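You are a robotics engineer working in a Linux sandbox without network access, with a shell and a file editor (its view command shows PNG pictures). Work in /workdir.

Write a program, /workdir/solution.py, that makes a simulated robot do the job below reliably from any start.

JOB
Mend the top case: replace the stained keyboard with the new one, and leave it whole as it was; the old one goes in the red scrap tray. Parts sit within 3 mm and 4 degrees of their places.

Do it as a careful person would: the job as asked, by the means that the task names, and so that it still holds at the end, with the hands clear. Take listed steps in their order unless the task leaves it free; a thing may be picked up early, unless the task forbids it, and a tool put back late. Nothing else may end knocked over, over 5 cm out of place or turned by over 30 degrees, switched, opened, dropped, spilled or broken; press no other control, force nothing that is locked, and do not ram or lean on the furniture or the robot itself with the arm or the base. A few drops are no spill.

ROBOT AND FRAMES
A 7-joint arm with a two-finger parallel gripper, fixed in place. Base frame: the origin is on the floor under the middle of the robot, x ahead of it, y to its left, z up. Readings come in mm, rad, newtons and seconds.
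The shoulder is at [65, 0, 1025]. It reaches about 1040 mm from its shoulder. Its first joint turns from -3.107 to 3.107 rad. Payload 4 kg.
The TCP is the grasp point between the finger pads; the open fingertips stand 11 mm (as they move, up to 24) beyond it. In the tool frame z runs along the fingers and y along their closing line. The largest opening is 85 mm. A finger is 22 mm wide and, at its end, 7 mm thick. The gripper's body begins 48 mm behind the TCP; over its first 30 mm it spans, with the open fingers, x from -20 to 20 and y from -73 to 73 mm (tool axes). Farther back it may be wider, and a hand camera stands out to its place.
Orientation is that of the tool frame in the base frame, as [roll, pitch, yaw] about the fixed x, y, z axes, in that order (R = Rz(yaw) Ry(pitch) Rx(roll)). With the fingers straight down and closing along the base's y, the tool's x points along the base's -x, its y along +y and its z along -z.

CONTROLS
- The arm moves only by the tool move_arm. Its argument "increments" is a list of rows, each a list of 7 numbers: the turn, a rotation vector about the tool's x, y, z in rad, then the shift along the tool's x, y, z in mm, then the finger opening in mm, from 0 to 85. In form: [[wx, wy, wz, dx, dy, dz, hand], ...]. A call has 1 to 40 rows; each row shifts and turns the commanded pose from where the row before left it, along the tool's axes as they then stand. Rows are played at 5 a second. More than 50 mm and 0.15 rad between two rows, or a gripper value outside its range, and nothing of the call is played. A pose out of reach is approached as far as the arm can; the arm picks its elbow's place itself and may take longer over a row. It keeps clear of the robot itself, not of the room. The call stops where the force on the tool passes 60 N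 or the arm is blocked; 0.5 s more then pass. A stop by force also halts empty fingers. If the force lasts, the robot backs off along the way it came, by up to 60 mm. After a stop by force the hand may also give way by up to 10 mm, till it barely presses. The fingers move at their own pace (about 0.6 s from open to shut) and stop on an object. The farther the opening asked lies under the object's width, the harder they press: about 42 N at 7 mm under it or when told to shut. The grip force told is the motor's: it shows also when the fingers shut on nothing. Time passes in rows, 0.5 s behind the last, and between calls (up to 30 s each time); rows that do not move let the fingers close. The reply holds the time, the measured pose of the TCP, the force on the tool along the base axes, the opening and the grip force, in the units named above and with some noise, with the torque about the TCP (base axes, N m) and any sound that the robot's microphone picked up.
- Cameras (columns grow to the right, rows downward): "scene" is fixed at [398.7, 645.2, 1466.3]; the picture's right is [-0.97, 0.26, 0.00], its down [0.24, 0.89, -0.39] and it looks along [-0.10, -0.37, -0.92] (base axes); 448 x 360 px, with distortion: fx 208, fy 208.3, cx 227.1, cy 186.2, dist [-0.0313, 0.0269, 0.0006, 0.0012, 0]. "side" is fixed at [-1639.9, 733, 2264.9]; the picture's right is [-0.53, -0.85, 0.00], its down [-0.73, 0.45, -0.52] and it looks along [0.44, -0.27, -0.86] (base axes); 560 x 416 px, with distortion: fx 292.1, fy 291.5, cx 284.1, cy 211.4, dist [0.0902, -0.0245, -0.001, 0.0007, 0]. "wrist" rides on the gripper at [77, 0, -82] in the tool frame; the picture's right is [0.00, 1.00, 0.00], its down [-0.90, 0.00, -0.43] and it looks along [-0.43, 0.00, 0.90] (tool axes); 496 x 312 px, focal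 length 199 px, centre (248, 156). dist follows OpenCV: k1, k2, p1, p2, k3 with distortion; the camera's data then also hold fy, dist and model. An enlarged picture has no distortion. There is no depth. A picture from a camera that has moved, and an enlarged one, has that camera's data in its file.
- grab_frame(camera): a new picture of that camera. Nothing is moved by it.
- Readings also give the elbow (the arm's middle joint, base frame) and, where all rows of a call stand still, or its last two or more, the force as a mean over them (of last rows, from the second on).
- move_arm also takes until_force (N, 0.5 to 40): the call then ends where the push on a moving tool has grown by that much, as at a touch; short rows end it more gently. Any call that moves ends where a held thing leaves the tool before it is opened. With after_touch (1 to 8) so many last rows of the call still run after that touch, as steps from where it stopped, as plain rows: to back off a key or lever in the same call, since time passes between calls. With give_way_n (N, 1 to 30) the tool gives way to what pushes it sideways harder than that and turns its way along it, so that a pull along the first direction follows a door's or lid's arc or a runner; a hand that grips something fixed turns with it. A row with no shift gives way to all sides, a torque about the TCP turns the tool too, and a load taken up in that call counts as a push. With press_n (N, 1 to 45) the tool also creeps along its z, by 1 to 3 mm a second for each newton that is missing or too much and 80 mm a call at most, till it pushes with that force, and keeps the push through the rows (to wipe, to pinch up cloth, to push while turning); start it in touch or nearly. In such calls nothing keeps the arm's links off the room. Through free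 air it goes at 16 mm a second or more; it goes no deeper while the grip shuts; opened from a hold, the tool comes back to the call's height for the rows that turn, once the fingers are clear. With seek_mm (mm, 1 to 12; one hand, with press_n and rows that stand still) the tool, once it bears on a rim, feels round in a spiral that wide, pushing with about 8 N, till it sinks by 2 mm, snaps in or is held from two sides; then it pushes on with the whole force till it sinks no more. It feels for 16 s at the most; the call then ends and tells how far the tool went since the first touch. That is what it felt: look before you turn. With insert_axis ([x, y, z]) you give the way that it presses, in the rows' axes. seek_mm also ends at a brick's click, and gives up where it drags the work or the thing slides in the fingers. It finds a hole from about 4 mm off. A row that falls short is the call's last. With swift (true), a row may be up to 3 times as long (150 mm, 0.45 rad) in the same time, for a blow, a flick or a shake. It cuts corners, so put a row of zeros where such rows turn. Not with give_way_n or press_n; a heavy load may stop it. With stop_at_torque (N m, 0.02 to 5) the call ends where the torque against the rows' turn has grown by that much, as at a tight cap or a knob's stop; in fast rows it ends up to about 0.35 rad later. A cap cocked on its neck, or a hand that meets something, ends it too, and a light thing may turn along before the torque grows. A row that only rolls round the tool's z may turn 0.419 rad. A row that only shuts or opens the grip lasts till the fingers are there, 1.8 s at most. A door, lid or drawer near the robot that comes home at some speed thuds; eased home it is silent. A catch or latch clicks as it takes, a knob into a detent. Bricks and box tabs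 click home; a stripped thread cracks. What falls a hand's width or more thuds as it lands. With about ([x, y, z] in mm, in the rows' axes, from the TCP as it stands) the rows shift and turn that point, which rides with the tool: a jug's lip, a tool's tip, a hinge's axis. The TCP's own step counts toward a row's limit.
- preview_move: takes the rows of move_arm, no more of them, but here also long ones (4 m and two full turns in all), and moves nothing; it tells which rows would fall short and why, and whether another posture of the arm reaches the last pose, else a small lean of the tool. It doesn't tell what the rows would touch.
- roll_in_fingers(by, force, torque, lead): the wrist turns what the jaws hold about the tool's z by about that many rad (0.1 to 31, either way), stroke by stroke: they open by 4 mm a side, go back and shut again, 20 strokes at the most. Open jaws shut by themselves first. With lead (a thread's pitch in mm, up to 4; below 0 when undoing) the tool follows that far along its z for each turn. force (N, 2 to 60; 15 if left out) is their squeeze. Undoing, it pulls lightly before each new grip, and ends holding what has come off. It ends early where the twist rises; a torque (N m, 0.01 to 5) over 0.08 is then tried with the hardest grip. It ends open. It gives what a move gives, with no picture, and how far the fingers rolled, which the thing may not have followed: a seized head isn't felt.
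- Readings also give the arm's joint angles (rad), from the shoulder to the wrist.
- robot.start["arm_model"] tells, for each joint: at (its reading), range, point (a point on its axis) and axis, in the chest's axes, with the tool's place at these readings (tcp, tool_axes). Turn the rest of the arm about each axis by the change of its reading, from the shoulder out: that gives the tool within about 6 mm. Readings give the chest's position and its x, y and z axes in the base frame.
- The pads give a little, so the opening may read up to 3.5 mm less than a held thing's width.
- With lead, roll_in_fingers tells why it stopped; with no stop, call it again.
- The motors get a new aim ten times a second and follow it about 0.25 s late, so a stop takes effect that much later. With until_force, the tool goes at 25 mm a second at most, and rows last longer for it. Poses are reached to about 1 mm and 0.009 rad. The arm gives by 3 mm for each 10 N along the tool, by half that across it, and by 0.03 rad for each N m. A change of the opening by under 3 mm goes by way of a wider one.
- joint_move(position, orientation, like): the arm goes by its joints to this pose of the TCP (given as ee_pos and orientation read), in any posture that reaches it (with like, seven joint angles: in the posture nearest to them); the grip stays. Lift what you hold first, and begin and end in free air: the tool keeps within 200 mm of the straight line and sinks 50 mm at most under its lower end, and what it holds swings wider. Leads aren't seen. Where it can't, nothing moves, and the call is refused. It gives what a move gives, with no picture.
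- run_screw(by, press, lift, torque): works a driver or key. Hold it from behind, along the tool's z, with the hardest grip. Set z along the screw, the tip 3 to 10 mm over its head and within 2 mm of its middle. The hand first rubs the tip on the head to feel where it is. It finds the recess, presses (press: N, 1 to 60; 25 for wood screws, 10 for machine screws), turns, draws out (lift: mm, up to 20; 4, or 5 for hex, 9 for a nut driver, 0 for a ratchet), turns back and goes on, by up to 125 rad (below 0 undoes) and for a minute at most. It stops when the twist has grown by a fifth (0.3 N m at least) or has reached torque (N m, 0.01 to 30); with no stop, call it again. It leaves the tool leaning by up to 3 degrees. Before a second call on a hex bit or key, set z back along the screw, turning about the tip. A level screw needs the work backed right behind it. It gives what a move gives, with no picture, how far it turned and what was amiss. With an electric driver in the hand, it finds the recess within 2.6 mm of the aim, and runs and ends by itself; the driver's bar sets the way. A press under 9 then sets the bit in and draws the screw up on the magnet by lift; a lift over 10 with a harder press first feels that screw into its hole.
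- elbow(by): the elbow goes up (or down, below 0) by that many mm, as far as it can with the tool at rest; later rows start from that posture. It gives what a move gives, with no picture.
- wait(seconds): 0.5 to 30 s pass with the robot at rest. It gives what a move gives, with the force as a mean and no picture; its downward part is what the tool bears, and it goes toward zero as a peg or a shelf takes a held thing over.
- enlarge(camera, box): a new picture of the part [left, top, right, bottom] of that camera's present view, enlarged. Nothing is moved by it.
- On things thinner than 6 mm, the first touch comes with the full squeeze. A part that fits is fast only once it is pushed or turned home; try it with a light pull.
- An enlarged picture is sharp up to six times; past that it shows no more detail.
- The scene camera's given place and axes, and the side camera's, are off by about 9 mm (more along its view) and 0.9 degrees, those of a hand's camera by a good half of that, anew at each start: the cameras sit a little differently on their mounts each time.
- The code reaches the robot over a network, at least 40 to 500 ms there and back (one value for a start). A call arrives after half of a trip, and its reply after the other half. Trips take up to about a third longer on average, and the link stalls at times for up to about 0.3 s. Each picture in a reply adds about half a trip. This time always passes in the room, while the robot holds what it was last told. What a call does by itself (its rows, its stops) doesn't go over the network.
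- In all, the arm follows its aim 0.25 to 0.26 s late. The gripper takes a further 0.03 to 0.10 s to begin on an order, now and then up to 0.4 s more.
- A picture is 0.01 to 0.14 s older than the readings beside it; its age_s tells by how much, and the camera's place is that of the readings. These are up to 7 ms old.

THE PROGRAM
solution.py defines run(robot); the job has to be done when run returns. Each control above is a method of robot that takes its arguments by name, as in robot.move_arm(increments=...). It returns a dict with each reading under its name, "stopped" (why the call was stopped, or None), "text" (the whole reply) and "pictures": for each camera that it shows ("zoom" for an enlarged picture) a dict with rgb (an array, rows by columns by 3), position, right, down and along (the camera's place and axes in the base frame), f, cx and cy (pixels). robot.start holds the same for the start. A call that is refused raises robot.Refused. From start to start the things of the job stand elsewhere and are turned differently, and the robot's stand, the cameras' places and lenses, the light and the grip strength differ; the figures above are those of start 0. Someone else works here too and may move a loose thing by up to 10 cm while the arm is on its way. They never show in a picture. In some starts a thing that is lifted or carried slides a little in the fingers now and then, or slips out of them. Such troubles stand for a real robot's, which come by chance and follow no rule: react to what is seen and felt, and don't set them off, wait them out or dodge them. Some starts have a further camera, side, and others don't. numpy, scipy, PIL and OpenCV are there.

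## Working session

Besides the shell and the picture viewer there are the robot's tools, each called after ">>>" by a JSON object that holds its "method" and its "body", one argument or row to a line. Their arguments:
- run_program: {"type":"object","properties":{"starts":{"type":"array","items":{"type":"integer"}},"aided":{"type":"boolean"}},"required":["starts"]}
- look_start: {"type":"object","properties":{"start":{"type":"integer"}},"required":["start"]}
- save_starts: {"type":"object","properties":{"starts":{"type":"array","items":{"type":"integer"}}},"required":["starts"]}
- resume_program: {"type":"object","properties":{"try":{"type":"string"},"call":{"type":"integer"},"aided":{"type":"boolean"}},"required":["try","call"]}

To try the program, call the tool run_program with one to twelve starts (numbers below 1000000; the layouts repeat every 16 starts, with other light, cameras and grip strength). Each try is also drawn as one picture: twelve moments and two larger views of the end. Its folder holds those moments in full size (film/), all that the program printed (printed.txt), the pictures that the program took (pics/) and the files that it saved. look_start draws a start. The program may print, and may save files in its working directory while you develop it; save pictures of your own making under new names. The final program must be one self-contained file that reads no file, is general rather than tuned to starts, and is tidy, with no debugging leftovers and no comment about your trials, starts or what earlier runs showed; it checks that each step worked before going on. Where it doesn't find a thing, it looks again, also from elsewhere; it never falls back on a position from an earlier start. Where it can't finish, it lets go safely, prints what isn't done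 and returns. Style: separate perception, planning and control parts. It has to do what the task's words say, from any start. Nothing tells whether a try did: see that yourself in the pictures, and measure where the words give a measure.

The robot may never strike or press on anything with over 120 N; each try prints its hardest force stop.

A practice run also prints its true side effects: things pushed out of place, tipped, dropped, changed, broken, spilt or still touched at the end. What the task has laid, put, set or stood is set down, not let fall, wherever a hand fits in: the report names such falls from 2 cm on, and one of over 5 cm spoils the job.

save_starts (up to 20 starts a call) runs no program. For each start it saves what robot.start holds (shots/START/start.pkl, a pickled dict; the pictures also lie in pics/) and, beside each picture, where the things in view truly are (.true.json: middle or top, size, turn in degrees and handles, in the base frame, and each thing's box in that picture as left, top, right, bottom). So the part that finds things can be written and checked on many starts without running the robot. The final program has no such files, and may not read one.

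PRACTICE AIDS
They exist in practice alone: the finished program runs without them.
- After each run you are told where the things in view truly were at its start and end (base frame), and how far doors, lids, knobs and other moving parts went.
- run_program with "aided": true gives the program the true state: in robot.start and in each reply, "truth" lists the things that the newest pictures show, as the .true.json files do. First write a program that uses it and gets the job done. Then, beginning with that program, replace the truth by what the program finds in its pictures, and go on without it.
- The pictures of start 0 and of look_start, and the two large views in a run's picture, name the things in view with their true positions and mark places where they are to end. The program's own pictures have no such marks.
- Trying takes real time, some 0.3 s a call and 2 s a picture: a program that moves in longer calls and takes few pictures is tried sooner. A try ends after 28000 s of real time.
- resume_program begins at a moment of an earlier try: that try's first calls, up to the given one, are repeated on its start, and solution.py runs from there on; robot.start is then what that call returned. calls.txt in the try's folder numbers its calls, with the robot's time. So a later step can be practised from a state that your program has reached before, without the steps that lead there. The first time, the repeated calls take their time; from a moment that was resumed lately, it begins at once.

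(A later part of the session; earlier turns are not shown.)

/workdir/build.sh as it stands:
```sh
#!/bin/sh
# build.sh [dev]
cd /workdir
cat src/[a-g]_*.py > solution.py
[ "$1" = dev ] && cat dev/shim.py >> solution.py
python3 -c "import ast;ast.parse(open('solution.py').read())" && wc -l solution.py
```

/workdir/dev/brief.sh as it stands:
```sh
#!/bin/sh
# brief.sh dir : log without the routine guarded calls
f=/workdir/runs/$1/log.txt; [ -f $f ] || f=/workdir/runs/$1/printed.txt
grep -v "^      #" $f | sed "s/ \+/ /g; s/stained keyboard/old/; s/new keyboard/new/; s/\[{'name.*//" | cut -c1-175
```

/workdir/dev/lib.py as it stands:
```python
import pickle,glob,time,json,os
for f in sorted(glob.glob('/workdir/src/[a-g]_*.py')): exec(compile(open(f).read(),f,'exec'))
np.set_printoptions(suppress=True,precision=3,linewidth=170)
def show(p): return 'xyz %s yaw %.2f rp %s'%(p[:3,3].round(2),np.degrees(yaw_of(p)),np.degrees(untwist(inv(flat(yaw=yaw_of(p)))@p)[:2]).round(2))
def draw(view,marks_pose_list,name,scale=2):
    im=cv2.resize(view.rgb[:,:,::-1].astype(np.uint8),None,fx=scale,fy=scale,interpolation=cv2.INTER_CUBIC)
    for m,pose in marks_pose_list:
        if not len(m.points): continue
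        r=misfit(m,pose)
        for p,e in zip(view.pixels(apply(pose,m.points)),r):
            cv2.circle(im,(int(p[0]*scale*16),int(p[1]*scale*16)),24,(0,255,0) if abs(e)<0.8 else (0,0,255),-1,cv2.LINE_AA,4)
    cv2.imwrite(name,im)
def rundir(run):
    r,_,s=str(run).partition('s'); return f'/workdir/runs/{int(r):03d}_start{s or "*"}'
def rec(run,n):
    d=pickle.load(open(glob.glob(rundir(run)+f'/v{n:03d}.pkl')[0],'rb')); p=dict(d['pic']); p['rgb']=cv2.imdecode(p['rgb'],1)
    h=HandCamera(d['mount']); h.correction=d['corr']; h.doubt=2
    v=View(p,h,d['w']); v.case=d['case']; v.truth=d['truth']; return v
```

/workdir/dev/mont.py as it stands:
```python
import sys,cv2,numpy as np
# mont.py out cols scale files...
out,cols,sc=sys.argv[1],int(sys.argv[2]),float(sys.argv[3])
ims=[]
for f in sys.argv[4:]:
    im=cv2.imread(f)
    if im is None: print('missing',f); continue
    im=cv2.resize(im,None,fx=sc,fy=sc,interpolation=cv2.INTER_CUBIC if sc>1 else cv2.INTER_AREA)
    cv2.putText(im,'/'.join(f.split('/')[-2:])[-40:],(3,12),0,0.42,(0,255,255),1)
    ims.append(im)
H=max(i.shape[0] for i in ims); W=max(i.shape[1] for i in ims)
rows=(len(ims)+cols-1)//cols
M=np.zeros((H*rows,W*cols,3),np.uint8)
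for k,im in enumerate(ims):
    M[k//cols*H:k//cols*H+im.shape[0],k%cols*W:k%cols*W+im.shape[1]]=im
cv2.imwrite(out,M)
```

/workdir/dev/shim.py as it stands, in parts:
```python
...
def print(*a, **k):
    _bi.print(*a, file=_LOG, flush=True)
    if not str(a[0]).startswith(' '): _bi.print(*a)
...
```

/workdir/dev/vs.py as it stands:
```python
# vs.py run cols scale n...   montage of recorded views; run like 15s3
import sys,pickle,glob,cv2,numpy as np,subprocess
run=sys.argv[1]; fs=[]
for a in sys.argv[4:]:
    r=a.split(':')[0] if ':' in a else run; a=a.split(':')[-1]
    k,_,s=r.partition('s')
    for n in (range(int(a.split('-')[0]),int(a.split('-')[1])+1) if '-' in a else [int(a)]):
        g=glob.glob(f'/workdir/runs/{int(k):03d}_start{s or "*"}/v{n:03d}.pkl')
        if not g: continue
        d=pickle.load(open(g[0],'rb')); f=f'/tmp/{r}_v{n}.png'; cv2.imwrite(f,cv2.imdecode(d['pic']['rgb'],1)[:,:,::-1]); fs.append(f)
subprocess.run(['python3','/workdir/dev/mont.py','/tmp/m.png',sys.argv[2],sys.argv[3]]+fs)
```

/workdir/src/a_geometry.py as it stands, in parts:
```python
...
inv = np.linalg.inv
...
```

```bash
cd /workdir && ./build.sh && cat dev/shim.py | head -90; sh dev/brief.sh 031_start4003 | tail -70
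```

```text
1593 solution.py


# ---- development shim (not part of the final program)
import pickle as _pk, functools as _ft, time as _tm, traceback as _tb
np.set_printoptions(suppress=True, precision=2, linewidth=170)
import builtins as _bi
_LOG = open('log.txt', 'w')
def print(*a, **k):
    _bi.print(*a, file=_LOG, flush=True)
    if not str(a[0]).startswith(' '): _bi.print(*a)
_S = dict(n=0, job=None, truth=None, calls=0)
_NAMES = {'plate': 'backing plate', 'bracket': 'steel bracket'}
def _show(p):
    return '%s y%.2f rp%s' % (p[:3, 3].round(2), np.degrees(yaw_of(p)), np.degrees(untwist(inv(flat(yaw=yaw_of(p))) @ p)[:2]).round(2))
def _incase(p):
    j = _S['job'] and _S['job'].bench
    return _show(inv(j.case) @ p) if j and j.case is not None else _show(p)
class _Robot:
    def __init__(s, r): s._r = r; s.start = r.start; s.Refused = r.Refused
    def __getattr__(s, name):
        f = getattr(s._r, name)
        def g(**kw):
            r = f(**kw); _S['calls'] += 1
            if r.get('truth'): _S['truth'] = r['truth']
            if r.get('elbow') and r.get('joint angles'):
                q = np.abs(r['joint angles']); m = _S.setdefault('q', np.zeros(7)); _S['q'] = np.maximum(m, q); _S['elbow'] = min(_S.get('elbow', 9999), r['elbow'][2])
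                _S['low'] = np.minimum(_S.get('low', 9), np.array(r['joint angles'])[[1, 5]])
                if 'out of reach' in r['text']: print('SHORT #%d' % _S['calls'], r['joint angles'], [l[:160] for l in r['text'].splitlines() if 'out of reach' in l])
            if name == 'elbow': print('  ELBOW', r['elbow'], r['joint angles'])
            if name not in ('grab_frame', 'enlarge'):
                odd = [l for l in r['text'].splitlines() if l.startswith('heard')]
                guard = {k: v for k, v in kw.items() if k != 'increments'}
                if guard or r['stopped'] or odd or VERBOSE:
                    j = _S['job'].bench; tool = frame(Rotation.from_euler('xyz', r['orientation']).as_matrix(), r['ee_pos'])
                    tip = apply(inv(j.case) @ tool, [0, 0, FINGER_REACH]) if j.case is not None else tool[:3, 3]
                    print('      #%d t%.0f' % (_S['calls'], r['clock']), guard, 'tip', tip.round(2), 'F', r.get('mean force', r['wrist_force']), 'w', r['width'], 'q', np.round(r['joint angles'], 1), (r['stopped'] or '')[:60], odd or '')
            return r
        return g
VERBOSE = False
_view = Arm.view
def _v(self, picture):
    v = _view(self, picture); _S['n'] += 1; j = _S['job'].bench
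    d = dict(picture); d['rgb'] = cv2.imencode('.png', np.asarray(picture['rgb']))[1]
    _pk.dump(dict(pic=d, mount=self.hand.mount, corr=self.hand.correction, w=self.reply['width'], truth=_S['truth'], case=j.case), open('v%03d.pkl' % _S['n'], 'wb'))
    return v
Arm.view = _v
def _true(name, pose):
    c = [t for t in (_S['truth'] or []) if t['name'] == _NAMES.get(name, name) and 'centre' in t]
    if not c: return ''
    t = min(c, key=lambda t: norm(np.array(t['centre']) - pose[:3, 3]))
    return '| true-est xy %s yaw %.1f tilt %s z %s' % ((np.array(t['centre'][:2]) - pose[:2, 3]).round(1), (t['yaw'] - np.degrees(yaw_of(pose)) + 45) % 90 - 45, t['tilt'], t['foot_top_z'])
def _wrap(owner, name, after):
    f = owner[name] if isinstance(owner, dict) else getattr(owner, name)
    @_ft.wraps(f)
    def g(*a, **k):
        r = f(*a, **k); after(r, *a); return r
    if isinstance(owner, dict): owner[name] = g
    else: setattr(owner, name, g)
_G = globals()
_wrap(_G, 'calibrate', lambda r, v, c, h, *s: print('  cal', _show(r.pose), 'sup %.2f' % r.support, 'corr', untwist(h.correction)[:3] * 1000, untwist(h.correction)[3:], _true('plate', r.pose)))
_wrap(_G, 'find_holder', lambda r, *a: print('  holder %.2f' % r[0], _show(r[1])))
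_wrap(_G, 'recognise', lambda r, *a: print('  v%d recognise %.2f' % (_S['n'], r.support), _incase(r.pose)))
_wrap(_G, 'find_tray', lambda r, *a: print('  v%d tray' % _S['n'], r and ('%.2f' % r.support, _incase(r.pose)), [t for t in (_S['truth'] or []) if 'tray' in t['name']][:1], r and _show(r.pose)))
_wrap(_G, 'is_plain', lambda r, v, p, s: print('  v%d plain' % _S['n'], r, _incase(p)))
_wrap(_G, 'choose_grasp', lambda r, *a: print('  grasp', r and (r[0][:3, 2].round(2), r[0][:3, 0].round(2), _incase(r[1]))))
_wrap(Part, 'locate', lambda r, p: print('  located', p.name, _incase(p.pose), _true(p.name, p.pose)))
_wrap(Part, 'pick', lambda r, p, g: print('  v%d pick' % _S['n'], p.name, r, _incase(p.pose)))
_wrap(Part, 'is_seated', lambda r, p: print('  seated', p.name, r))
_wrap(Part, 'lower', lambda r, p, g: print('  lower', p.name, '%.2f' % r, _show(inv(g) @ p.arm.pose @ p.in_tool)))
_wrap(Part, 'gauge', lambda r, p: print('  v%d gauge' % _S['n'], p.name, r, 'sup %.2f' % _S.get('sup', -1), 'handle', apply(p.in_tool, [*p.shape.handle, 0]), 'x', (p.in_tool[:3, 0] * 1000).round(), 'y', (p.in_tool[:3, 1] * 1000).round(), _true(p.name, p.arm.pose @ p.in_tool)))
_wrap(Cap, 'locate', lambda r, p: print('  located', p.name, p.stance, _incase(p.pose), _true('retaining cap', p.pose)))
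_wrap(Cap, 'measure', lambda r, p, l: print('  v%d cap' % _S['n'], p.name, r, '%.2f' % _S.get('sup', -1), _incase(p.pose), _true('retaining cap', p.pose)))
_wrap(Cap, 'take', lambda r, p, *a: r or print('  take FAILED', p.name))
_wrap(_G, 'identify_cap', lambda r, v, g: print('  v%d identify %.2f' % (_S['n'], r[0].support), r[1], _incase(r[0].pose), _true('retaining cap', r[0].pose)))
_wrap(_G, 'shows_cap', lambda r, v, p: r or print('  v%d cap NOT SHOWN' % _S['n'], _incase(p), _true('retaining cap', p)))
_wrap(SheetLook, 'fit', lambda r, *a: _S.update(sup=r.support))
_wrap(KeyboardLook, 'fit', lambda r, *a: _S.update(sup=r.support))
_wrap(_G, 'fit_cap', lambda r, *a: _S.update(sup=r.support))
_wrap(Arm, 'move', lambda r, a, g, *k: r or print('  MOVE FELL SHORT', a.error(g), _incase(g), a.reply['joint angles'], a.reply['stopped']))
_init = Job.__init__
def _i(self, robot):
    _S['job'] = self; _init(self, robot)
Job.__init__ = _i
_run = run
def run(robot):
    t = _tm.process_time()
    try: _run(_Robot(robot))
    except Exception: print(_tb.format_exc())
    print('END clock', _S['job'].arm.reply['clock'], 'calls', _S['calls'], 'views', _S['n'], 'cpu %.0f' % (_tm.process_time() - t), 'max q', _S.get('q'), 'min elbow', _S.get('elbow'), 'min q2 q6', _S.get('low'))
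 seated bracket True
 v92 cap near left cap True 0.96 [-108.69 -82.39 8.6 ] y90.00 rp[0. 0.] | true-est xy [0.4 0.2] yaw -0.0 tilt 0 z [753.0, 764.0]
 v93 cap far left cap True 1.00 [-146.22 -80.62 8.6 ] y90.00 rp[0. 0.] | true-est xy [0.6 0.6] yaw -0.0 tilt 0 z [753.0, 764.0]
INJECTED at [-162.85 39.46 50.32] y89.65 rp[179.79 0. ]
The far left cap has slipped out of the fingers.
 v98 identify 1.00 upright [-159.46 5.95 14.61] y90.00 rp[0. 0.] | true-est xy [1. 0.4] yaw -0.0 tilt 0 z [761.0, 772.0]
 v100 identify 0.92 upright [-159.61 6.69 17.52] y90.00 rp[0. 0.] | true-est xy [0.3 0.2] yaw -0.0 tilt 0 z [761.0, 772.0]
 located far left cap upright [-159.61 6.69 17.52] y90.00 rp[0. 0.] | true-est xy [0.3 0.2] yaw -0.0 tilt 0 z [761.0, 772.0]
 v101 cap far left cap True 1.00 [-159.62 6.63 17.52] y90.00 rp[0. 0.] | true-est xy [0.3 0.2] yaw -0.0 tilt 0 z [761.0, 772.0]
 take FAILED far left cap
 v106 identify 1.00 upright [-161.22 7.09 14.61] y90.00 rp[0. 0.] | true-est xy [-0.1 -0.4] yaw -1.0 tilt 0 z [761.0, 772.0]
 v108 identify 0.94 upright [-161.22 7.35 18.15] y90.00 rp[0. 0.] | true-est xy [-0.4 -0.4] yaw -1.0 tilt 0 z [761.0, 772.0]
 located far left cap upright [-161.22 7.35 18.15] y90.00 rp[0. 0.] | true-est xy [-0.4 -0.4] yaw -1.0 tilt 0 z [761.0, 772.0]
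 v109 cap far left cap True 0.58 [-161.68 7.24 18.15] y-0.00 rp[0. 0.] | true-est xy [-0.3 -0.8] yaw -1.0 tilt 0 z [761.0, 772.0]
 take FAILED far left cap
 v114 identify 1.00 upright [-161.37 6.6 14.6 ] y90.00 rp[0. 0.] | true-est xy [ 0.4 -0.5] yaw -1.0 tilt 0 z [761.0, 772.0]
 v116 identify 0.93 upright [-161.38 7.02 17.69] y90.00 rp[0. 0.] | true-est xy [-0.1 -0.5] yaw -1.0 tilt 0 z [761.0, 772.0]
 located far left cap upright [-161.38 7.02 17.69] y90.00 rp[0. 0.] | true-est xy [-0.1 -0.5] yaw -1.0 tilt 0 z [761.0, 772.0]
 v117 cap far left cap True 0.96 [-161.17 7.32 17.69] y180.00 rp[0. 0.] | true-est xy [-0.4 -0.3] yaw -1.0 tilt 0 z [761.0, 772.0]
 take FAILED far left cap
 v122 identify 1.00 upright [-161.21 6.62 14.74] y90.00 rp[0. 0.] | true-est xy [ 0.3 -0.4] yaw -1.0 tilt 0 z [761.0, 772.0]
 v124 identify 0.92 upright [-161.17 6.84 17.58] y90.00 rp[0. 0.] | true-est xy [ 0.1 -0.3] yaw -1.0 tilt 0 z [761.0, 772.0]
 located far left cap upright [-161.17 6.84 17.58] y90.00 rp[0. 0.] | true-est xy [ 0.1 -0.3] yaw -1.0 tilt 0 z [761.0, 772.0]
 v125 cap far left cap True 0.46 [-161.87 6.64 17.58] y30.00 rp[0. 0.] | true-est xy [ 0.3 -1. ] yaw -31.0 tilt 0 z [761.0, 772.0]
 take FAILED far left cap
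 v130 identify 1.00 upright [-161.26 6.89 14.73] y90.00 rp[0. 0.] | true-est xy [ 0.1 -0.4] yaw -1.0 tilt 0 z [761.0, 772.0]
 v132 identify 0.87 upright [-161.26 7.06 17.85] y90.00 rp[0. 0.] | true-est xy [-0.1 -0.4] yaw -1.0 tilt 0 z [761.0, 772.0]
 located far left cap upright [-161.26 7.06 17.85] y90.00 rp[0. 0.] | true-est xy [-0.1 -0.4] yaw -1.0 tilt 0 z [761.0, 772.0]
 v133 cap far left cap True 0.88 [-160.99 7.34 17.85] y150.00 rp[0. 0.] | true-est xy [-0.4 -0.1] yaw 29.0 tilt 0 z [761.0, 772.0]
 take FAILED far left cap
 v138 identify 1.00 upright [-161.13 6.58 14.66] y90.00 rp[0. 0.] | true-est xy [ 0.4 -0.3] yaw -1.0 tilt 0 z [761.0, 772.0]
 v140 identify 0.93 upright [-161.04 6.89 17.53] y90.00 rp[0. 0.] | true-est xy [ 0.1 -0.2] yaw -1.0 tilt 0 z [761.0, 772.0]
 located far left cap upright [-161.04 6.89 17.53] y90.00 rp[0. 0.] | true-est xy [ 0.1 -0.2] yaw -1.0 tilt 0 z [761.0, 772.0]
 v141 cap far left cap True 0.96 [-161.15 6.94 17.53] y60.00 rp[0. 0.] | true-est xy [ 0. -0.3] yaw 29.0 tilt 0 z [761.0, 772.0]
 take FAILED far left cap
 v146 identify 1.00 upright [-161.12 7.04 14.73] y90.00 rp[0. 0.] | true-est xy [-0.1 -0.3] yaw -1.0 tilt 0 z [761.0, 772.0]
 v148 identify 0.92 upright [-161.13 7.14 17.38] y90.00 rp[0. 0.] | true-est xy [-0.2 -0.3] yaw -1.0 tilt 0 z [761.0, 772.0]
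 located far left cap upright [-161.13 7.14 17.38] y90.00 rp[0. 0.] | true-est xy [-0.2 -0.3] yaw -1.0 tilt 0 z [761.0, 772.0]
 v149 cap far left cap True 0.79 [-161.35 7.03 17.38] y60.00 rp[0. 0.] | true-est xy [-0.1 -0.5] yaw 29.0 tilt 0 z [761.0, 772.0]
 take FAILED far left cap
 v154 identify 1.00 upright [-161.16 6.95 14.44] y90.00 rp[0. 0.] | true-est xy [ 0. -0.3] yaw -1.0 tilt 0 z [761.0, 772.0]
 v156 identify 0.93 upright [-161.11 7.27 17.63] y90.00 rp[0. 0.] | true-est xy [-0.3 -0.3] yaw -1.0 tilt 0 z [761.0, 772.0]
 located far left cap upright [-161.11 7.27 17.63] y90.00 rp[0. 0.] | true-est xy [-0.3 -0.3] yaw -1.0 tilt 0 z [761.0, 772.0]
 v157 cap far left cap True 0.92 [-161.14 7.22 17.63] y150.00 rp[0. 0.] | true-est xy [-0.3 -0.3] yaw 29.0 tilt 0 z [761.0, 772.0]
 take FAILED far left cap
 v162 identify 1.00 upright [-161.38 6.72 14.65] y90.00 rp[0. 0.] | true-est xy [0.2 0.5] yaw -1.0 tilt 0 z [761.0, 772.0]
 v164 identify 0.90 upright [-161.38 6.91 17.67] y90.00 rp[0. 0.] | true-est xy [0. 0.5] yaw -1.0 tilt 0 z [761.0, 772.0]
 located far left cap upright [-161.38 6.91 17.67] y90.00 rp[0. 0.] | true-est xy [0. 0.5] yaw -1.0 tilt 0 z [761.0, 772.0]
 v165 cap far left cap True 0.96 [-161.37 7.02 17.67] y150.00 rp[0. 0.] | true-est xy [-0.1 0.5] yaw 29.0 tilt 0 z [761.0, 772.0]
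 take FAILED far left cap
 v170 identify 1.00 upright [-161.3 6.82 14.7 ] y90.00 rp[0. 0.] | true-est xy [ 0.1 -0.4] yaw -1.0 tilt 0 z [761.0, 772.0]
 v172 identify 0.93 upright [-161.22 7.43 17.54] y90.00 rp[0. 0.] | true-est xy [-0.5 -0.4] yaw -1.0 tilt 0 z [761.0, 772.0]
 located far left cap upright [-161.22 7.43 17.54] y90.00 rp[0. 0.] | true-est xy [-0.5 -0.4] yaw -1.0 tilt 0 z [761.0, 772.0]
 v173 cap far left cap True 0.96 [-161.13 7.08 17.54] y90.00 rp[0. 0.] | true-est xy [-0.1 -0.3] yaw -1.0 tilt 0 z [761.0, 772.0]
 take FAILED far left cap
 v178 identify 1.00 upright [-161. 7.26 14.41] y90.00 rp[0. 0.] | true-est xy [-0.3 -0.1] yaw -1.0 tilt 0 z [761.0, 772.0]
 v180 identify 0.88 upright [-161.18 7.6 17.62] y90.00 rp[0. 0.] | true-est xy [-0.6 -0.3] yaw -1.0 tilt 0 z [761.0, 772.0]
 located far left cap upright [-161.18 7.6 17.62] y90.00 rp[0. 0.] | true-est xy [-0.6 -0.3] yaw -1.0 tilt 0 z [761.0, 772.0]
 v181 cap far left cap True 0.96 [-161.39 7.48 17.62] y90.00 rp[0. 0.] | true-est xy [-0.5 -0.5] yaw -1.0 tilt 0 z [761.0, 772.0]
 take FAILED far left cap
 v186 identify 1.00 upright [-161.06 7.55 14.83] y90.00 rp[0. 0.] | true-est xy [-0.6 -0.2] yaw -1.0 tilt 0 z [761.0, 772.0]
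 v188 identify 0.85 upright [-161.04 7.56 18.02] y90.00 rp[0. 0.] | true-est xy [-0.6 -0.2] yaw -1.0 tilt 0 z [761.0, 772.0]
 located far left cap upright [-161.04 7.56 18.02] y90.00 rp[0. 0.] | true-est xy [-0.6 -0.2] yaw -1.0 tilt 0 z [761.0, 772.0]
 v189 cap far left cap True 0.92 [-161.25 7.89 18.02] y120.00 rp[0. 0.] | true-est xy [-0.9 -0.4] yaw -31.0 tilt 0 z [761.0, 772.0]
 take FAILED far left cap
 v194 identify 1.00 upright [-161.02 7.38 14.78] y90.00 rp[0. 0.] | true-est xy [ 0.6 -0.2] yaw -1.0 tilt 0 z [761.0, 772.0]
 v196 identify 0.93 upright [-161.22 7.56 17.52] y90.00 rp[0. 0.] | true-est xy [ 0.4 -0.4] yaw -1.0 tilt 0 z [761.0, 772.0]
 located far left cap upright [-161.22 7.56 17.52] y90.00 rp[0. 0.] | true-est xy [ 0.4 -0.4] yaw -1.0 tilt 0 z [761.0, 772.0]
Stopped, because the far left cap could not be stood on its spot. Not done: refit the caps, check the result.
END clock 1013.3 calls 665 views 196 cpu 120 max q [0.97 0.95 1.31 2.48 0.74 1.31 1.77] min elbow 1267.8 min q2 q6 [0.19 0.16]
```

```bash
cd /workdir && sed -n '/far left cap has slipped/,$p' runs/031_start4003/log.txt | grep -E "^      #| cap far" | sed "s/ \+/ /g" | cut -c1-190 | head -60; python3 dev/vs.py 31s4003 3 0.9 97 101 109 117 125 133
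```

```text
 v101 cap far left cap True 1.00 [-159.62 6.63 17.52] y90.00 rp[0. 0.] | true-est xy [0.3 0.2] yaw -0.0 tilt 0 z [761.0, 772.0]
 #450 t674 {'until_force': 4} tip [-159.81 7.46 21.02] F [0.5, 1.2, 1.5] w 28.2 q [ 0.4 0.7 0.2 1.7 -0.2 0.8 -0.1] stopped in row 4: the force on the tool changed by as much a 
 v109 cap far left cap True 0.58 [-161.68 7.24 18.15] y-0.00 rp[0. 0.] | true-est xy [-0.3 -0.8] yaw -1.0 tilt 0 z [761.0, 772.0]
 #467 t703 {'until_force': 4} tip [-161.8 6.64 21.42] F [-0.5, 1.0, 0.4] w 27.9 q [ 0.7 0.8 0.6 1.7 -0.6 0.9 -1.4] stopped in row 4: the force on the tool changed by as much a 
 v117 cap far left cap True 0.96 [-161.17 7.32 17.69] y180.00 rp[0. 0.] | true-est xy [-0.4 -0.3] yaw -1.0 tilt 0 z [761.0, 772.0]
 #485 t730 {'until_force': 4} tip [-161.1 7.67 21.32] F [-0.5, 0.6, 1.3] w 28.1 q [ 0.2 0.8 -0.2 1.6 0.2 0.8 1.1] stopped in row 5: the force on the tool changed by as much a 
 v125 cap far left cap True 0.46 [-161.87 6.64 17.58] y30.00 rp[0. 0.] | true-est xy [ 0.3 -1. ] yaw -31.0 tilt 0 z [761.0, 772.0]
 #504 t763 {'until_force': 4} tip [-163.08 7.99 21.12] F [0.2, -1.2, 0.3] w 28.1 q [ 0.6 0.8 0.5 1.7 -0.5 0.8 -0.9] stopped in row 5: the force on the tool changed by as much a 
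 v133 cap far left cap True 0.88 [-160.99 7.34 17.85] y150.00 rp[0. 0.] | true-est xy [-0.4 -0.1] yaw 29.0 tilt 0 z [761.0, 772.0]
 #524 t792 {'until_force': 4} tip [-161.97 6.83 21.42] F [-0.4, 0.0, 0.3] w 28.0 q [ 0.3 0.7 -0. 1.7 0. 0.7 0.7] stopped in row 5: the force on the tool changed by as much a 
 v141 cap far left cap True 0.96 [-161.15 6.94 17.53] y60.00 rp[0. 0.] | true-est xy [ 0. -0.3] yaw 29.0 tilt 0 z [761.0, 772.0]
 #542 t824 {'until_force': 4} tip [-161.61 8.48 21.42] F [-0.1, 0.0, 0.8] w 28.0 q [ 0.6 0.8 0.5 1.7 -0.5 0.8 -0.4] stopped in row 5: the force on the tool changed by as much a 
 v149 cap far left cap True 0.79 [-161.35 7.03 17.38] y60.00 rp[0. 0.] | true-est xy [-0.1 -0.5] yaw 29.0 tilt 0 z [761.0, 772.0]
 #560 t854 {'until_force': 4} tip [-162.62 7.2 21.22] F [-0.2, 0.7, 0.6] w 27.7 q [ 0.6 0.8 0.5 1.7 -0.5 0.8 -0.4] stopped in row 5: the force on the tool changed by as much a 
 v157 cap far left cap True 0.92 [-161.14 7.22 17.63] y150.00 rp[0. 0.] | true-est xy [-0.3 -0.3] yaw 29.0 tilt 0 z [761.0, 772.0]
 #578 t880 {'until_force': 4} tip [-154.47 5.16 21.22] F [-0.4, 0.2, 0.5] w 27.9 q [ 0.4 0.7 0.1 1.7 -0.1 0.7 0.8] stopped in row 5: the force on the tool changed by as much a 
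 v165 cap far left cap True 0.96 [-161.37 7.02 17.67] y150.00 rp[0. 0.] | true-est xy [-0.1 0.5] yaw 29.0 tilt 0 z [761.0, 772.0]
 #596 t907 {'until_force': 4} tip [-157.01 3.9 21.52] F [0.7, 0.4, -0.4] w 28.1 q [ 0.4 0.7 0.2 1.7 -0.2 0.7 0.9] stopped in row 5: the force on the tool changed by as much a 
 v173 cap far left cap True 0.96 [-161.13 7.08 17.54] y90.00 rp[0. 0.] | true-est xy [-0.1 -0.3] yaw -1.0 tilt 0 z [761.0, 772.0]
 #614 t936 {'until_force': 4} tip [-161.19 -0.29 21.32] F [0.1, 0.3, -0.5] w 27.7 q [ 0.6 0.8 0.5 1.7 -0.5 0.8 0.1] stopped in row 5: the force on the tool changed by as much a 
 v181 cap far left cap True 0.96 [-161.39 7.48 17.62] y90.00 rp[0. 0.] | true-est xy [-0.5 -0.5] yaw -1.0 tilt 0 z [761.0, 772.0]
 #631 t961 {'until_force': 4} tip [-162.63 12.33 21.42] F [0.2, -0.3, 0.9] w 27.8 q [ 0.6 0.8 0.5 1.7 -0.5 0.8 0.1] stopped in row 4: the force on the tool changed by as much a 
 v189 cap far left cap True 0.92 [-161.25 7.89 18.02] y120.00 rp[0. 0.] | true-est xy [-0.9 -0.4] yaw -31.0 tilt 0 z [761.0, 772.0]
 #649 t988 {'until_force': 4} tip [-157.75 2.56 21.32] F [0.1, 0.6, 0.3] w 28.1 q [ 0.6 0.8 0.4 1.7 -0.4 0.8 0.6] stopped in row 5: the force on the tool changed by as much a 
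 #665 t1013 {'until_force': 15} tip [-160.07 6.97 135.02] F [0.4, -0.4, -0.4] w 24.1 q [ 0.5 0.6 0.3 1.6 -0.2 1. 1.1] 
```

View /tmp/m.png

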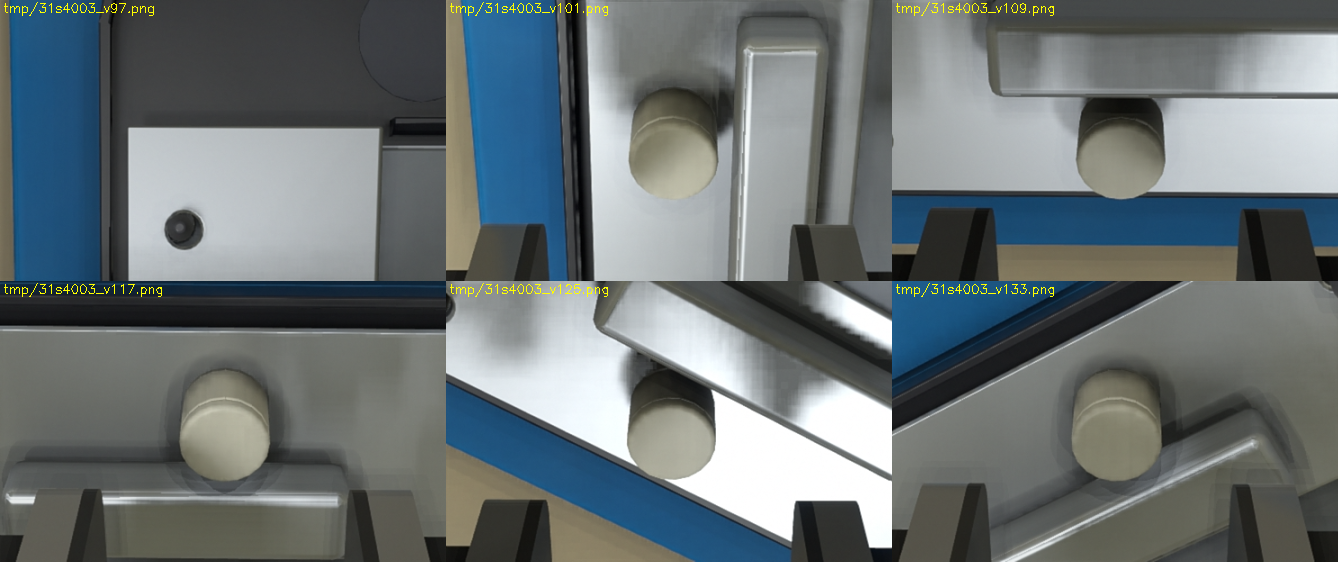

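```bash
cd /workdir && cat > /tmp/l.py <<'E'
exec(open('/workdir/dev/lib.py').read())
last=None
for f in sorted(glob.glob(rundir('31s4005')+'/v*.pkl')):
    n=int(os.path.basename(f)[1:4]); v=rec('31s4005',n)
    t=[t for t in v.truth or [] if t['name']=='leaflet']
    if t:
        c=np.round(t[0]['centre']).tolist()
        if c!=last: print(n,t[0], 'tool', v.case is not None and show(inv(v.case)@v.tool))
        last=c; seen=n
E
python3 /tmp/l.py; sh dev/brief.sh 031_start4005 | sed -n '/INJECTED/,$p' | cut -c1-140 | head -120
```

```text
1 {'name': 'leaflet', 'centre': [793.0, -58.0, 873.0], 'size': [420.0, 193.0, 265.0], 'yaw': -80.0, 'tilt': 0, 'foot_top_z': [740.0, 1005.0]} tool False
79 {'name': 'leaflet', 'centre': [808.0, -55.0, 873.0], 'size': [420.0, 193.0, 265.0], 'yaw': -84.0, 'tilt': 0, 'foot_top_z': [740.0, 1005.0]} tool xyz [-67.1  179.23  76.31] yaw 48.60 rp [179.9  -0. ]
80 {'name': 'leaflet', 'centre': [810.0, -54.0, 873.0], 'size': [420.0, 193.0, 265.0], 'yaw': -84.0, 'tilt': 0, 'foot_top_z': [740.0, 1005.0]} tool xyz [-63.91 181.1   79.62] yaw 151.00 rp [-179.76   -0.  ]
INJECTED at [-113.98 -78.61 54.72] y89.97 rp[-179.91 0. ]
The near left cap has slipped out of the fingers.
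 v35 identify 0.62 lying down [ -28.83 -100.58 5.74] y-172.86 rp[0. 0.] | true-est xy [ 19.3 117.1] yaw -7.1 tilt 0 z [753.0, 764.0]
 v37 identify 0.38 lying down [-29.77 -99.36 9.23] y-105.08 rp[0. 0.] | true-est xy [ 18.1 116.2] yaw 15.2 tilt 0 z [753.0, 764.0]
 v37 identify 0.69 lying down [ -0.73 -14.18 11.91] y71.88 rp[0. 0.] | true-est xy [ -67.1 -108.6] yaw 18.2 tilt 0 z [753.0, 764.0]
 v39 identify 0.64 lying down [ -0.38 -11.74 9.33] y86.05 rp[0. 0.] | true-est xy [ -69.5 -108.3] yaw 4.0 tilt 0 z [753.0, 764.0]
 located near left cap lying down [ -0.38 -11.74 9.33] y86.05 rp[0. 0.] | true-est xy [ -69.5 -108.3] yaw 4.0 tilt 0 z [753.0, 764.0]
 v40 cap near left cap True 0.58 [ 0.73 -10.91 9.33] y94.00 rp[0. 0.] | true-est xy [ -70.3 -107.2] yaw -3.9 tilt 0 z [753.0, 764.0]
 take FAILED near left cap
 v45 identify 0.50 lying down [ 9.75 -14.39 8.9 ] y97.14 rp[0. 0.] | true-est xy [-66.8 -98.2] yaw -7.1 tilt 0 z [753.0, 764.0]
 v45 identify 0.50 lying down [ -4.44 -13.67 4.24] y-118.14 rp[0. 0.] | true-est xy [ -67.6 -112.4] yaw 28.2 tilt 0 z [753.0, 764.0]
 v45 identify 0.50 lying down [-10.75 -20.69 15.75] y-99.40 rp[0. 0.] | true-est xy [ -60.6 -118.7] yaw 9.5 tilt 0 z [753.0, 764.0]
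 v45 identify 0.69 lying down [ 7.61 -33.06 -0.52] y126.12 rp[0. 0.] | true-est xy [ -48.2 -100.3] yaw -36.0 tilt 0 z [753.0, 764.0]
 v47 identify 0.35 lying down [ 7.79 -31.68 4.87] y131.96 rp[0. 0.] | true-est xy [ -49.5 -100.2] yaw -41.9 tilt 0 z [753.0, 764.0]
 v52 identify 0.50 lying down [182.96 96.19 3.71] y-172.84 rp[0. 0.] 
 v52 identify 0.42 upright [183.65 -38.63 7.75] y90.00 rp[0. 0.] 
 v52 identify 0.45 upright [182.72 -7.01 9.37] y90.00 rp[0. 0.] 
 v52 identify 0.41 upright [184.02 -18.82 6.56] y90.00 rp[0. 0.] 
 v57 identify 0.42 lying down [-18.21 -98.68 9.27] y-91.68 rp[0. 0.] | true-est xy [ 17.4 -126.3] yaw 1.8 tilt 0 z [753.0, 764.0]
 v57 identify 0.42 lying down [ 13.35 -21.54 12.02] y72.74 rp[0. 0.] | true-est xy [-59.7 -94.6] yaw 17.3 tilt 0 z [753.0, 764.0]
 v57 identify 0.46 lying down [ 177.64 -150.86 11.37] y160.24 rp[0. 0.] | true-est xy [67.9 30.5] yaw 19.8 tilt 0 z [753.0, 764.0]
 v57 identify 0.50 upright [ -3.63 -32.6 9. ] y90.00 rp[0. 0.] | true-est xy [ -48.6 -111.6] yaw 0.1 tilt 0 z [753.0, 764.0]
 v62 identify 0.65 lying down [-181.13 90.61 10.15] y91.66 rp[0. 0.] | true-est xy [-172.1 -288.9] yaw -1.6 tilt 0 z [753.0, 764.0]
 v64 identify 0.47 upright [-180.98 90.32 8.93] y91.66 rp[0. 0.] | true-est xy [-171.8 -288.7] yaw -1.6 tilt 0 z [753.0, 764.0]
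 v64 identify 0.54 lying down [-48.76 97.44 7.65] y-149.98 rp[0. 0.] | true-est xy [-178.7 -156.5] yaw -29.9 tilt 0 z [753.0, 764.0]
 v64 identify 0.35 lying down [-187.88 -13.51 5.01] y154.67 rp[0. 0.] | true-est xy [ -68. -295.8] yaw 25.4 tilt 0 z [753.0, 764.0]
 v64 identify 0.46 lying down [-187.83 14.42 8.73] y85.92 rp[0. 0.] | true-est xy [ -95.9 -295.7] yaw 4.2 tilt 0 z [753.0, 764.0]
 v69 identify 0.58 lying down [-30.23 -99.09 8.5 ] y156.10 rp[0. 0.] | true-est xy [ 17.8 115.7] yaw 24.0 tilt 0 z [753.0, 764.0]
 v71 identify 0.44 lying down [-30.27 -99.64 9.18] y174.63 rp[0. 0.] | true-est xy [ 18.4 115.7] yaw 5.5 tilt 0 z [753.0, 764.0]
 v71 identify 0.69 lying down [-177.93 -149.8 11.87] y179.01 rp[0. 0.] | true-est xy [ 68.3 -32. ] yaw 1.1 tilt 0 z [753.0, 764.0]
 v73 identify 0.51 lying down [-178.08 -149.94 11.36] y-178.73 rp[0. 0.] | true-est xy [ 68.4 -32.2] yaw -1.2 tilt 0 z [753.0, 764.0]
 v73 identify 0.50 lying down [-36.96 -84.3 6.03] y-133.68 rp[0. 0.] | true-est xy [ 3. 109.] yaw 43.8 tilt 0 z [753.0, 764.0]
 v73 identify 0.54 lying down [ -66.46 -153.35 12.02] y129.60 rp[0. 0.] | true-est xy [72. 79.4] yaw -39.5 tilt 0 z [753.0, 764.0]
 v78 identify 0.42 lying down [ -0.85 199.66 8.2 ] y-151.63 rp[0. 0.] 
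 v78 identify 0.58 lying down [-64.81 179.96 6.96] y-116.29 rp[0. 0.] 
 v80 identify 0.40 lying down [-64.57 179.67 7.1 ] y-82.65 rp[0. 0.] 
 v80 identify 0.54 lying down [ 33.51 211.97 11.26] y152.49 rp[0. 0.] 
 v80 identify 0.42 lying down [ 12.47 111.61 12.75] y90.21 rp[0. 0.] 
 v85 identify 0.42 lying down [ 95.1 -163.3 8.3] y130.96 rp[0. 0.] 
 v85 identify 0.42 lying down [ 71.84 -165.9 8.93] y-143.76 rp[0. 0.] 
 v85 identify 0.42 lying down [ 19.3 -168.03 8.82] y89.94 rp[0. 0.] 
 v85 identify 0.54 lying down [ 114.7 -167.93 5.62] y90.16 rp[0. 0.] 
 v90 identify 0.32 upside down [201.55 94.06 10.34] y90.00 rp[0. 0.] | true-est xy [-177. 54.8] yaw 0.1 tilt 0 z [753.0, 764.0]
 v90 identify 0.46 lying down [202.46 17.06 9.65] y127.04 rp[0. 0.] | true-est xy [-100. 55.6] yaw -37.0 tilt 0 z [753.0, 764.0]
 v90 identify 0.50 lying down [164.69 96.64 6.62] y91.50 rp[0. 0.] | true-est xy [-179.6 17.9] yaw -1.4 tilt 0 z [753.0, 764.0]
 v90 identify 0.50 lying down [155.22 96.46 8.66] y-179.49 rp[0. 0.] | true-est xy [-179.5 8.5] yaw -0.4 tilt 0 z [753.0, 764.0]
 v95 identify 0.58 lying down [-196.35 94.14 12.22] y125.48 rp[0. 0.] | true-est xy [-152.7 -53.1] yaw -35.4 tilt 0 z [761.0, 772.0]
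 v97 identify 0.32 lying down [-195.43 94.04 13.35] y-89.81 rp[0. 0.] | true-est xy [-152.6 -52.2] yaw -0.1 tilt 0 z [761.0, 772.0]
 v97 identify 0.58 lying down [-162.76 96.61 5.85] y-110.12 rp[0. 0.] | true-est xy [-155.1 -19.5] yaw 20.2 tilt 0 z [761.0, 772.0]
 v99 identify 0.48 upright [-162.45 96.23 4.17] y-110.12 rp[0. 0.] | true-est xy [-154.7 -19.2] yaw 20.2 tilt 0 z [761.0, 772.0]
 v99 identify 0.54 lying down [-204.62 1.46 13.12] y-170.14 rp[0. 0.] | true-est xy [-60. -61.5] yaw -9.8 tilt 0 z [761.0, 772.0]
 v99 identify 0.50 lying down [-177.72 96.84 6.56] y170.58 rp[0. 0.] | true-est xy [-155.3 -34.5] yaw 9.5 tilt 0 z [761.0, 772.0]
 v104 identify 0.46 lying down [155.19 -84.74 7.67] y-103.40 rp[0. 0.] | true-est xy [1.7 8.2] yaw 13.5 tilt 0 z [753.0, 764.0]
 v104 identify 0.58 lying down [ 190.86 -153.24 3.74] y-91.09 rp[0. 0.] | true-est xy [70.3 43.7] yaw 1.2 tilt 0 z [753.0, 764.0]
 v106 identify 0.35 lying down [ 189.79 -153.67 2.55] y2.50 rp[0. 0.] | true-est xy [70.7 42.7] yaw -2.4 tilt 0 z [753.0, 764.0]
 v106 identify 0.31 lying down [ 206.32 -147.95 10.46] y89.86 rp[0. 0.] | true-est xy [65. 59.2] yaw 0.2 tilt 0 z [753.0, 764.0]
 v106 identify 0.50 lying down [202.94 -95.68 9.38] y110.18 rp[0. 0.] | true-est xy [12.7 55.9] yaw -20.1 tilt 0 z [753.0, 764.0]
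 v111 identify 0.96 upright [-143.8 -58.84 16.77] y90.00 rp[0. 0.] | true-est xy [ 0.4 -0.8] yaw 0.1 tilt 0 z [761.0, 772.0]
 v113 identify 0.94 upright [-143.77 -58.75 16.83] y90.00 rp[0. 0.] | true-est xy [ 0.3 -0.8] yaw 0.1 tilt 0 z [761.0, 772.0]
 located near left cap upright [-143.77 -58.75 16.83] y90.00 rp[0. 0.] | true-est xy [ 0.3 -0.8] yaw 0.1 tilt 0 z [761.0, 772.0]
 v114 cap near left cap True 1.00 [-143.91 -58.75 16.83] y60.00 rp[0. 0.] | true-est xy [ 0.3 -0.9] yaw 30.1 tilt 0 z [761.0, 772.0]
INJECTED at [-135.11 -64.14 53.62] y67.68 rp[179.97 0. ]
The near left cap has slipped out of the fingers.
 v119 identify 0.54 upright [-32.77 -97.4 9.81] y90.00 rp[0. 0.] | true-est xy [ 16.1 113.2] yaw 0.1 tilt 0 z [753.0, 764.0]
 v119 identify 0.58 lying down [-127.43 -54.66 12.62] y-179.89 rp[0. 0.] | true-est xy [-4.8 14.6] yaw 1.0 tilt 0 z [761.0, 772.0]
 v121 identify 0.45 lying down [-126.75 -51.95 11.54] y-8.80 rp[0. 0.] | true-est xy [-7.5 15.3] yaw 9.9 tilt 0 z [761.0, 772.0]
 v121 identify 1.00 upright [-143.13 -59.41 14.89] y90.00 rp[0. 0.] | true-est xy [-0. -1.1] yaw 1.1 tilt 0 z [761.0, 772.0]
 v123 identify 0.97 upright [-143.12 -59.33 17.04] y90.00 rp[0. 0.] | true-est xy [-0.1 -1.1] yaw 1.1 tilt 0 z [761.0, 772.0]
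 located near left cap upright [-143.12 -59.33 17.04] y90.00 rp[0. 0.] | true-est xy [-0.1 -1.1] yaw 1.1 tilt 0 z [761.0, 772.0]
 v124 cap near left cap True 0.96 [-143.2 -59.21 17.04] y90.00 rp[0. 0.] | true-est xy [-0.2 -1.2] yaw 1.1 tilt 0 z [761.0, 772.0]
 v125 cap near left cap True 1.00 [-109.28 -82.35 8.6 ] y90.00 rp[0. 0.] | true-est xy [-0.1 -0.3] yaw 1.1 tilt 0 z [753.0, 764.0]
 grasp (array([ 0., -0., -1.]), array([1., 0., 0.]), '[ 104. -123. 4.5] y180.00 rp[0. 0.]')
 v126 pick bracket True [-153. -0. 11.02] y90.00 rp[0. 0.]
 v127 gauge bracket None sup 1.00 handle [-0.67 -0.9 25.51] x [1000. -1. 0.] y [ -1. -1000. 0.] | true-est xy [ 0.2 -0.9] yaw 0.1 tilt 0 z [
 v128 gauge bracket None sup 1.00 handle [-0.64 -0.92 25.53] x [1000. -2. 1.] y [ -2. -1000. 0.] | true-est xy [-0.2 -1.5] yaw 0.1 tilt 0 z 
INJECTED at [-119.88 -10.62 58.22] y98.91 rp[-179.68 0. ]
The bracket has slipped out of the fingers.
 v129 recognise 0.84 [-143.74 -3.62 13.82] y95.42 rp[1.2 0.26]
 located bracket [-143.74 -3.62 13.82] y95.42 rp[1.2 0.26] | true-est xy [ 0.2 -2.6] yaw -0.3 tilt 13 z [760.0, 780.0]
 grasp (array([ 0., -0., -1.]), array([1., 0., 0.]), '[ 104. -123. 4.5] y180.00 rp[0. 0.]')
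 v130 pick bracket True [-143.25 -4.11 15.87] y96.78 rp[1.2 0.23]
 v131 gauge bracket None sup 0.96 handle [-1.49 -1.27 25.48] x [1000. -2. -1.] y [ -2. -1000. -0.] | true-est xy [ 1.1 -0.9] yaw 0.2 tilt 5 
 v132 gauge bracket None sup 1.00 handle [-0.88 -1.03 25.9 ] x [999. -4. -45.] y [ -4. -1000. -1.] | true-est xy [ 0.5 -0.6] yaw 0.2 tilt 4 
 v133 gauge bracket None sup 0.92 handle [-1.55 -0.86 25.93] x [999. -4. -45.] y [ -4. -1000. -1.] | true-est xy [0.9 1.2] yaw 0.1 tilt 2 z 
 lower bracket -0.21 [-0.81 -0.13 -0.21] y0.03 rp[-0.13 0.26]
 v134 recognise 0.91 [ 103.07 -122.32 4.4 ] y179.78 rp[-0.94 -0.46]
 located bracket [ 103.07 -122.32 4.4 ] y179.78 rp[-0.94 -0.46] | true-est xy [ 0.2 -1. ] yaw 0.3 tilt 0 z [753.0, 764.0]
 grasp (array([ 0., 0., -1.]), array([-1., 0., 0.]), '[ 0. -224. -8.5] y-0.00 rp[0. 0.]')
 v135 plain True [ 0. -211. -8.5] y-0.00 rp[0. 0.]
 grasp (array([ 0., 0., -1.]), array([-1., 0., 0.]), '[ 0. -224. -8.5] y-0.00 rp[0. 0.]')
 v135 pick plate True [0. 0. 9.82] y-0.00 rp[0. 0.]
 v136 gauge plate None sup 0.95 handle [-1.05 -0.75 25.46] x [-1000. -2. -0.] y [ -2. 1000. -1.] | true-est xy [0.6 0.5] yaw 0.1 tilt 0 z [7
 v137 gauge plate None sup 0.97 handle [-1.1 -0.83 25.43] x [-1000. -3. 0.] y [ -3. 1000. -2.] | true-est xy [0.5 0.2] yaw 0.1 tilt 0 z [782
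INJECTED at [ -2.71 -197.35 57.32] y-179.85 rp[179.91 0. ]
The plate has slipped out of the fingers.
 v138 recognise 0.96 [ -2.4 -213.59 -3.47] y0.14 rp[ 5.72 -0.23]
 located plate [ -2.4 -213.59 -3.47] y0.14 rp[ 5.72 -0.23] | true-est xy [-0.7 -1.6] yaw -0.1 tilt 5 z [740.0, 762.0]
 grasp (array([ 0., 0., -1.]), array([-1., 0., 0.]), '[ 0. -224. -8.5] y-0.00 rp[0. 0.]')
 v139 pick plate True [ -1.84 -213.47 -3.35] y0.06 rp[ 5.73 -0.24]
 v140 gauge plate None sup 0.95 handle [-0.64 -0.81 25.46] x [-1000. 0. 3.] y [ 0. 1000. 1.] | true-est xy [0.6 0.6] yaw 0.2 tilt 5 z [776.0
 v141 gauge plate None sup 0.90 handle [-0.4 -0.93 25.42] x [-1000. -1. 5.] y [ -1. 1000. 1.] | true-est xy [0.6 0.2] yaw -0.1 tilt 1 z [780
 lower plate -0.32 [ 0.18 -0.21 -0.32] y0.03 rp[-0.18 -0.13]
 v142 recognise 0.94 [ -0.05 -224.34 -8.97] y-0.23 rp[1.52 0.22]
 located plate [ -0.05 -224.34 -8.97] y-0.23 rp[1.52 0.22] | true-est xy [ 1.1 -0.3] yaw 0.3 tilt 0 z [740.0, 751.0]
 v144 recognise 1.00 [-319.29 9.53 -4.57] y-90.33 rp[-0.16 0.1 ]
 v145 recognise 1.00 [-319.52 9.58 -4.76] y-90.31 rp[-0.18 0.11]
 located new [-319.52 9.58 -4.76] y-90.31 rp[-0.18 0.11] | true-est xy [-1.3 -1.4] yaw 0.4 tilt 0 z [740.0, 761.0]
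 v146 tray ('1.00', '[342.38 -59.57 13.13] y95.10 rp[0. 0.]') 
 v147 tray ('1.00', '[342.56 -59.87 13.3 ] y95.10 rp[-0. 0.01]') 
 grasp (array([ 0., 0., -1.]), array([-1., 0., 0.]), '[342.56 -59.87 -1.3 ] y-84.90 rp[ 0. -0.01]')
 v147 pick old True [0. 0. 8.22] y-0.00 rp[0. 0.]
 v148 gauge old None sup 1.00 handle [-0.64 -1.54 25.5 ] x [-1000. 0. 1.] y [ 0. 1000. -2.] | true-est xy [ 1.5 -0.8] yaw 0.2 tilt 0 z [781.
 v149 gauge old None sup 1.00 handle [-0.62 -1.62 25.5 ] x [-1000. -0. 2.] y [ -0. 1000. -3.] | true-est xy [ 1.2 -0.9] yaw 0.2 tilt 0 z [78
 v150 gauge old None sup 1.00 handle [-0.6 -1.63 25.49] x [-1000. -0. 2.] y [ -0. 1000. -5.] | true-est xy [ 2.2 -0.5] yaw -0.3 tilt 0 z [77
 v151 gauge old None sup 1.00 handle [-0.62 -1.66 25.49] x [-1000. -0. 2.] y [ -0. 1000. -5.] | true-est xy [-0.6 -1.7] yaw -0.2 tilt 0 z [7
 v152 gauge old None sup 1.00 handle [-0.63 -1.65 25.48] x [-1000. -0. 2.] y [ -0. 1000. -5.] | true-est xy [-0.4 -1.8] yaw 0.3 tilt 0 z [78
 lower old 0.32 [-0.18 0.83 0.32] y0.20 rp[0.2 0.14]
 v153 tray ('1.00', '[342.35 -59.53 13. ] y95.09 rp[0. 0.01]') 
 v154 recognise 1.00 [343.14 -59.44 -0.54] y-84.72 rp[-0.13 -0.21]
 located old [343.14 -59.44 -0.54] y-84.72 rp[-0.13 -0.21] | true-est xy [-0.3 -1.9] yaw -0.2 tilt 0 z [744.0, 765.0]
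```

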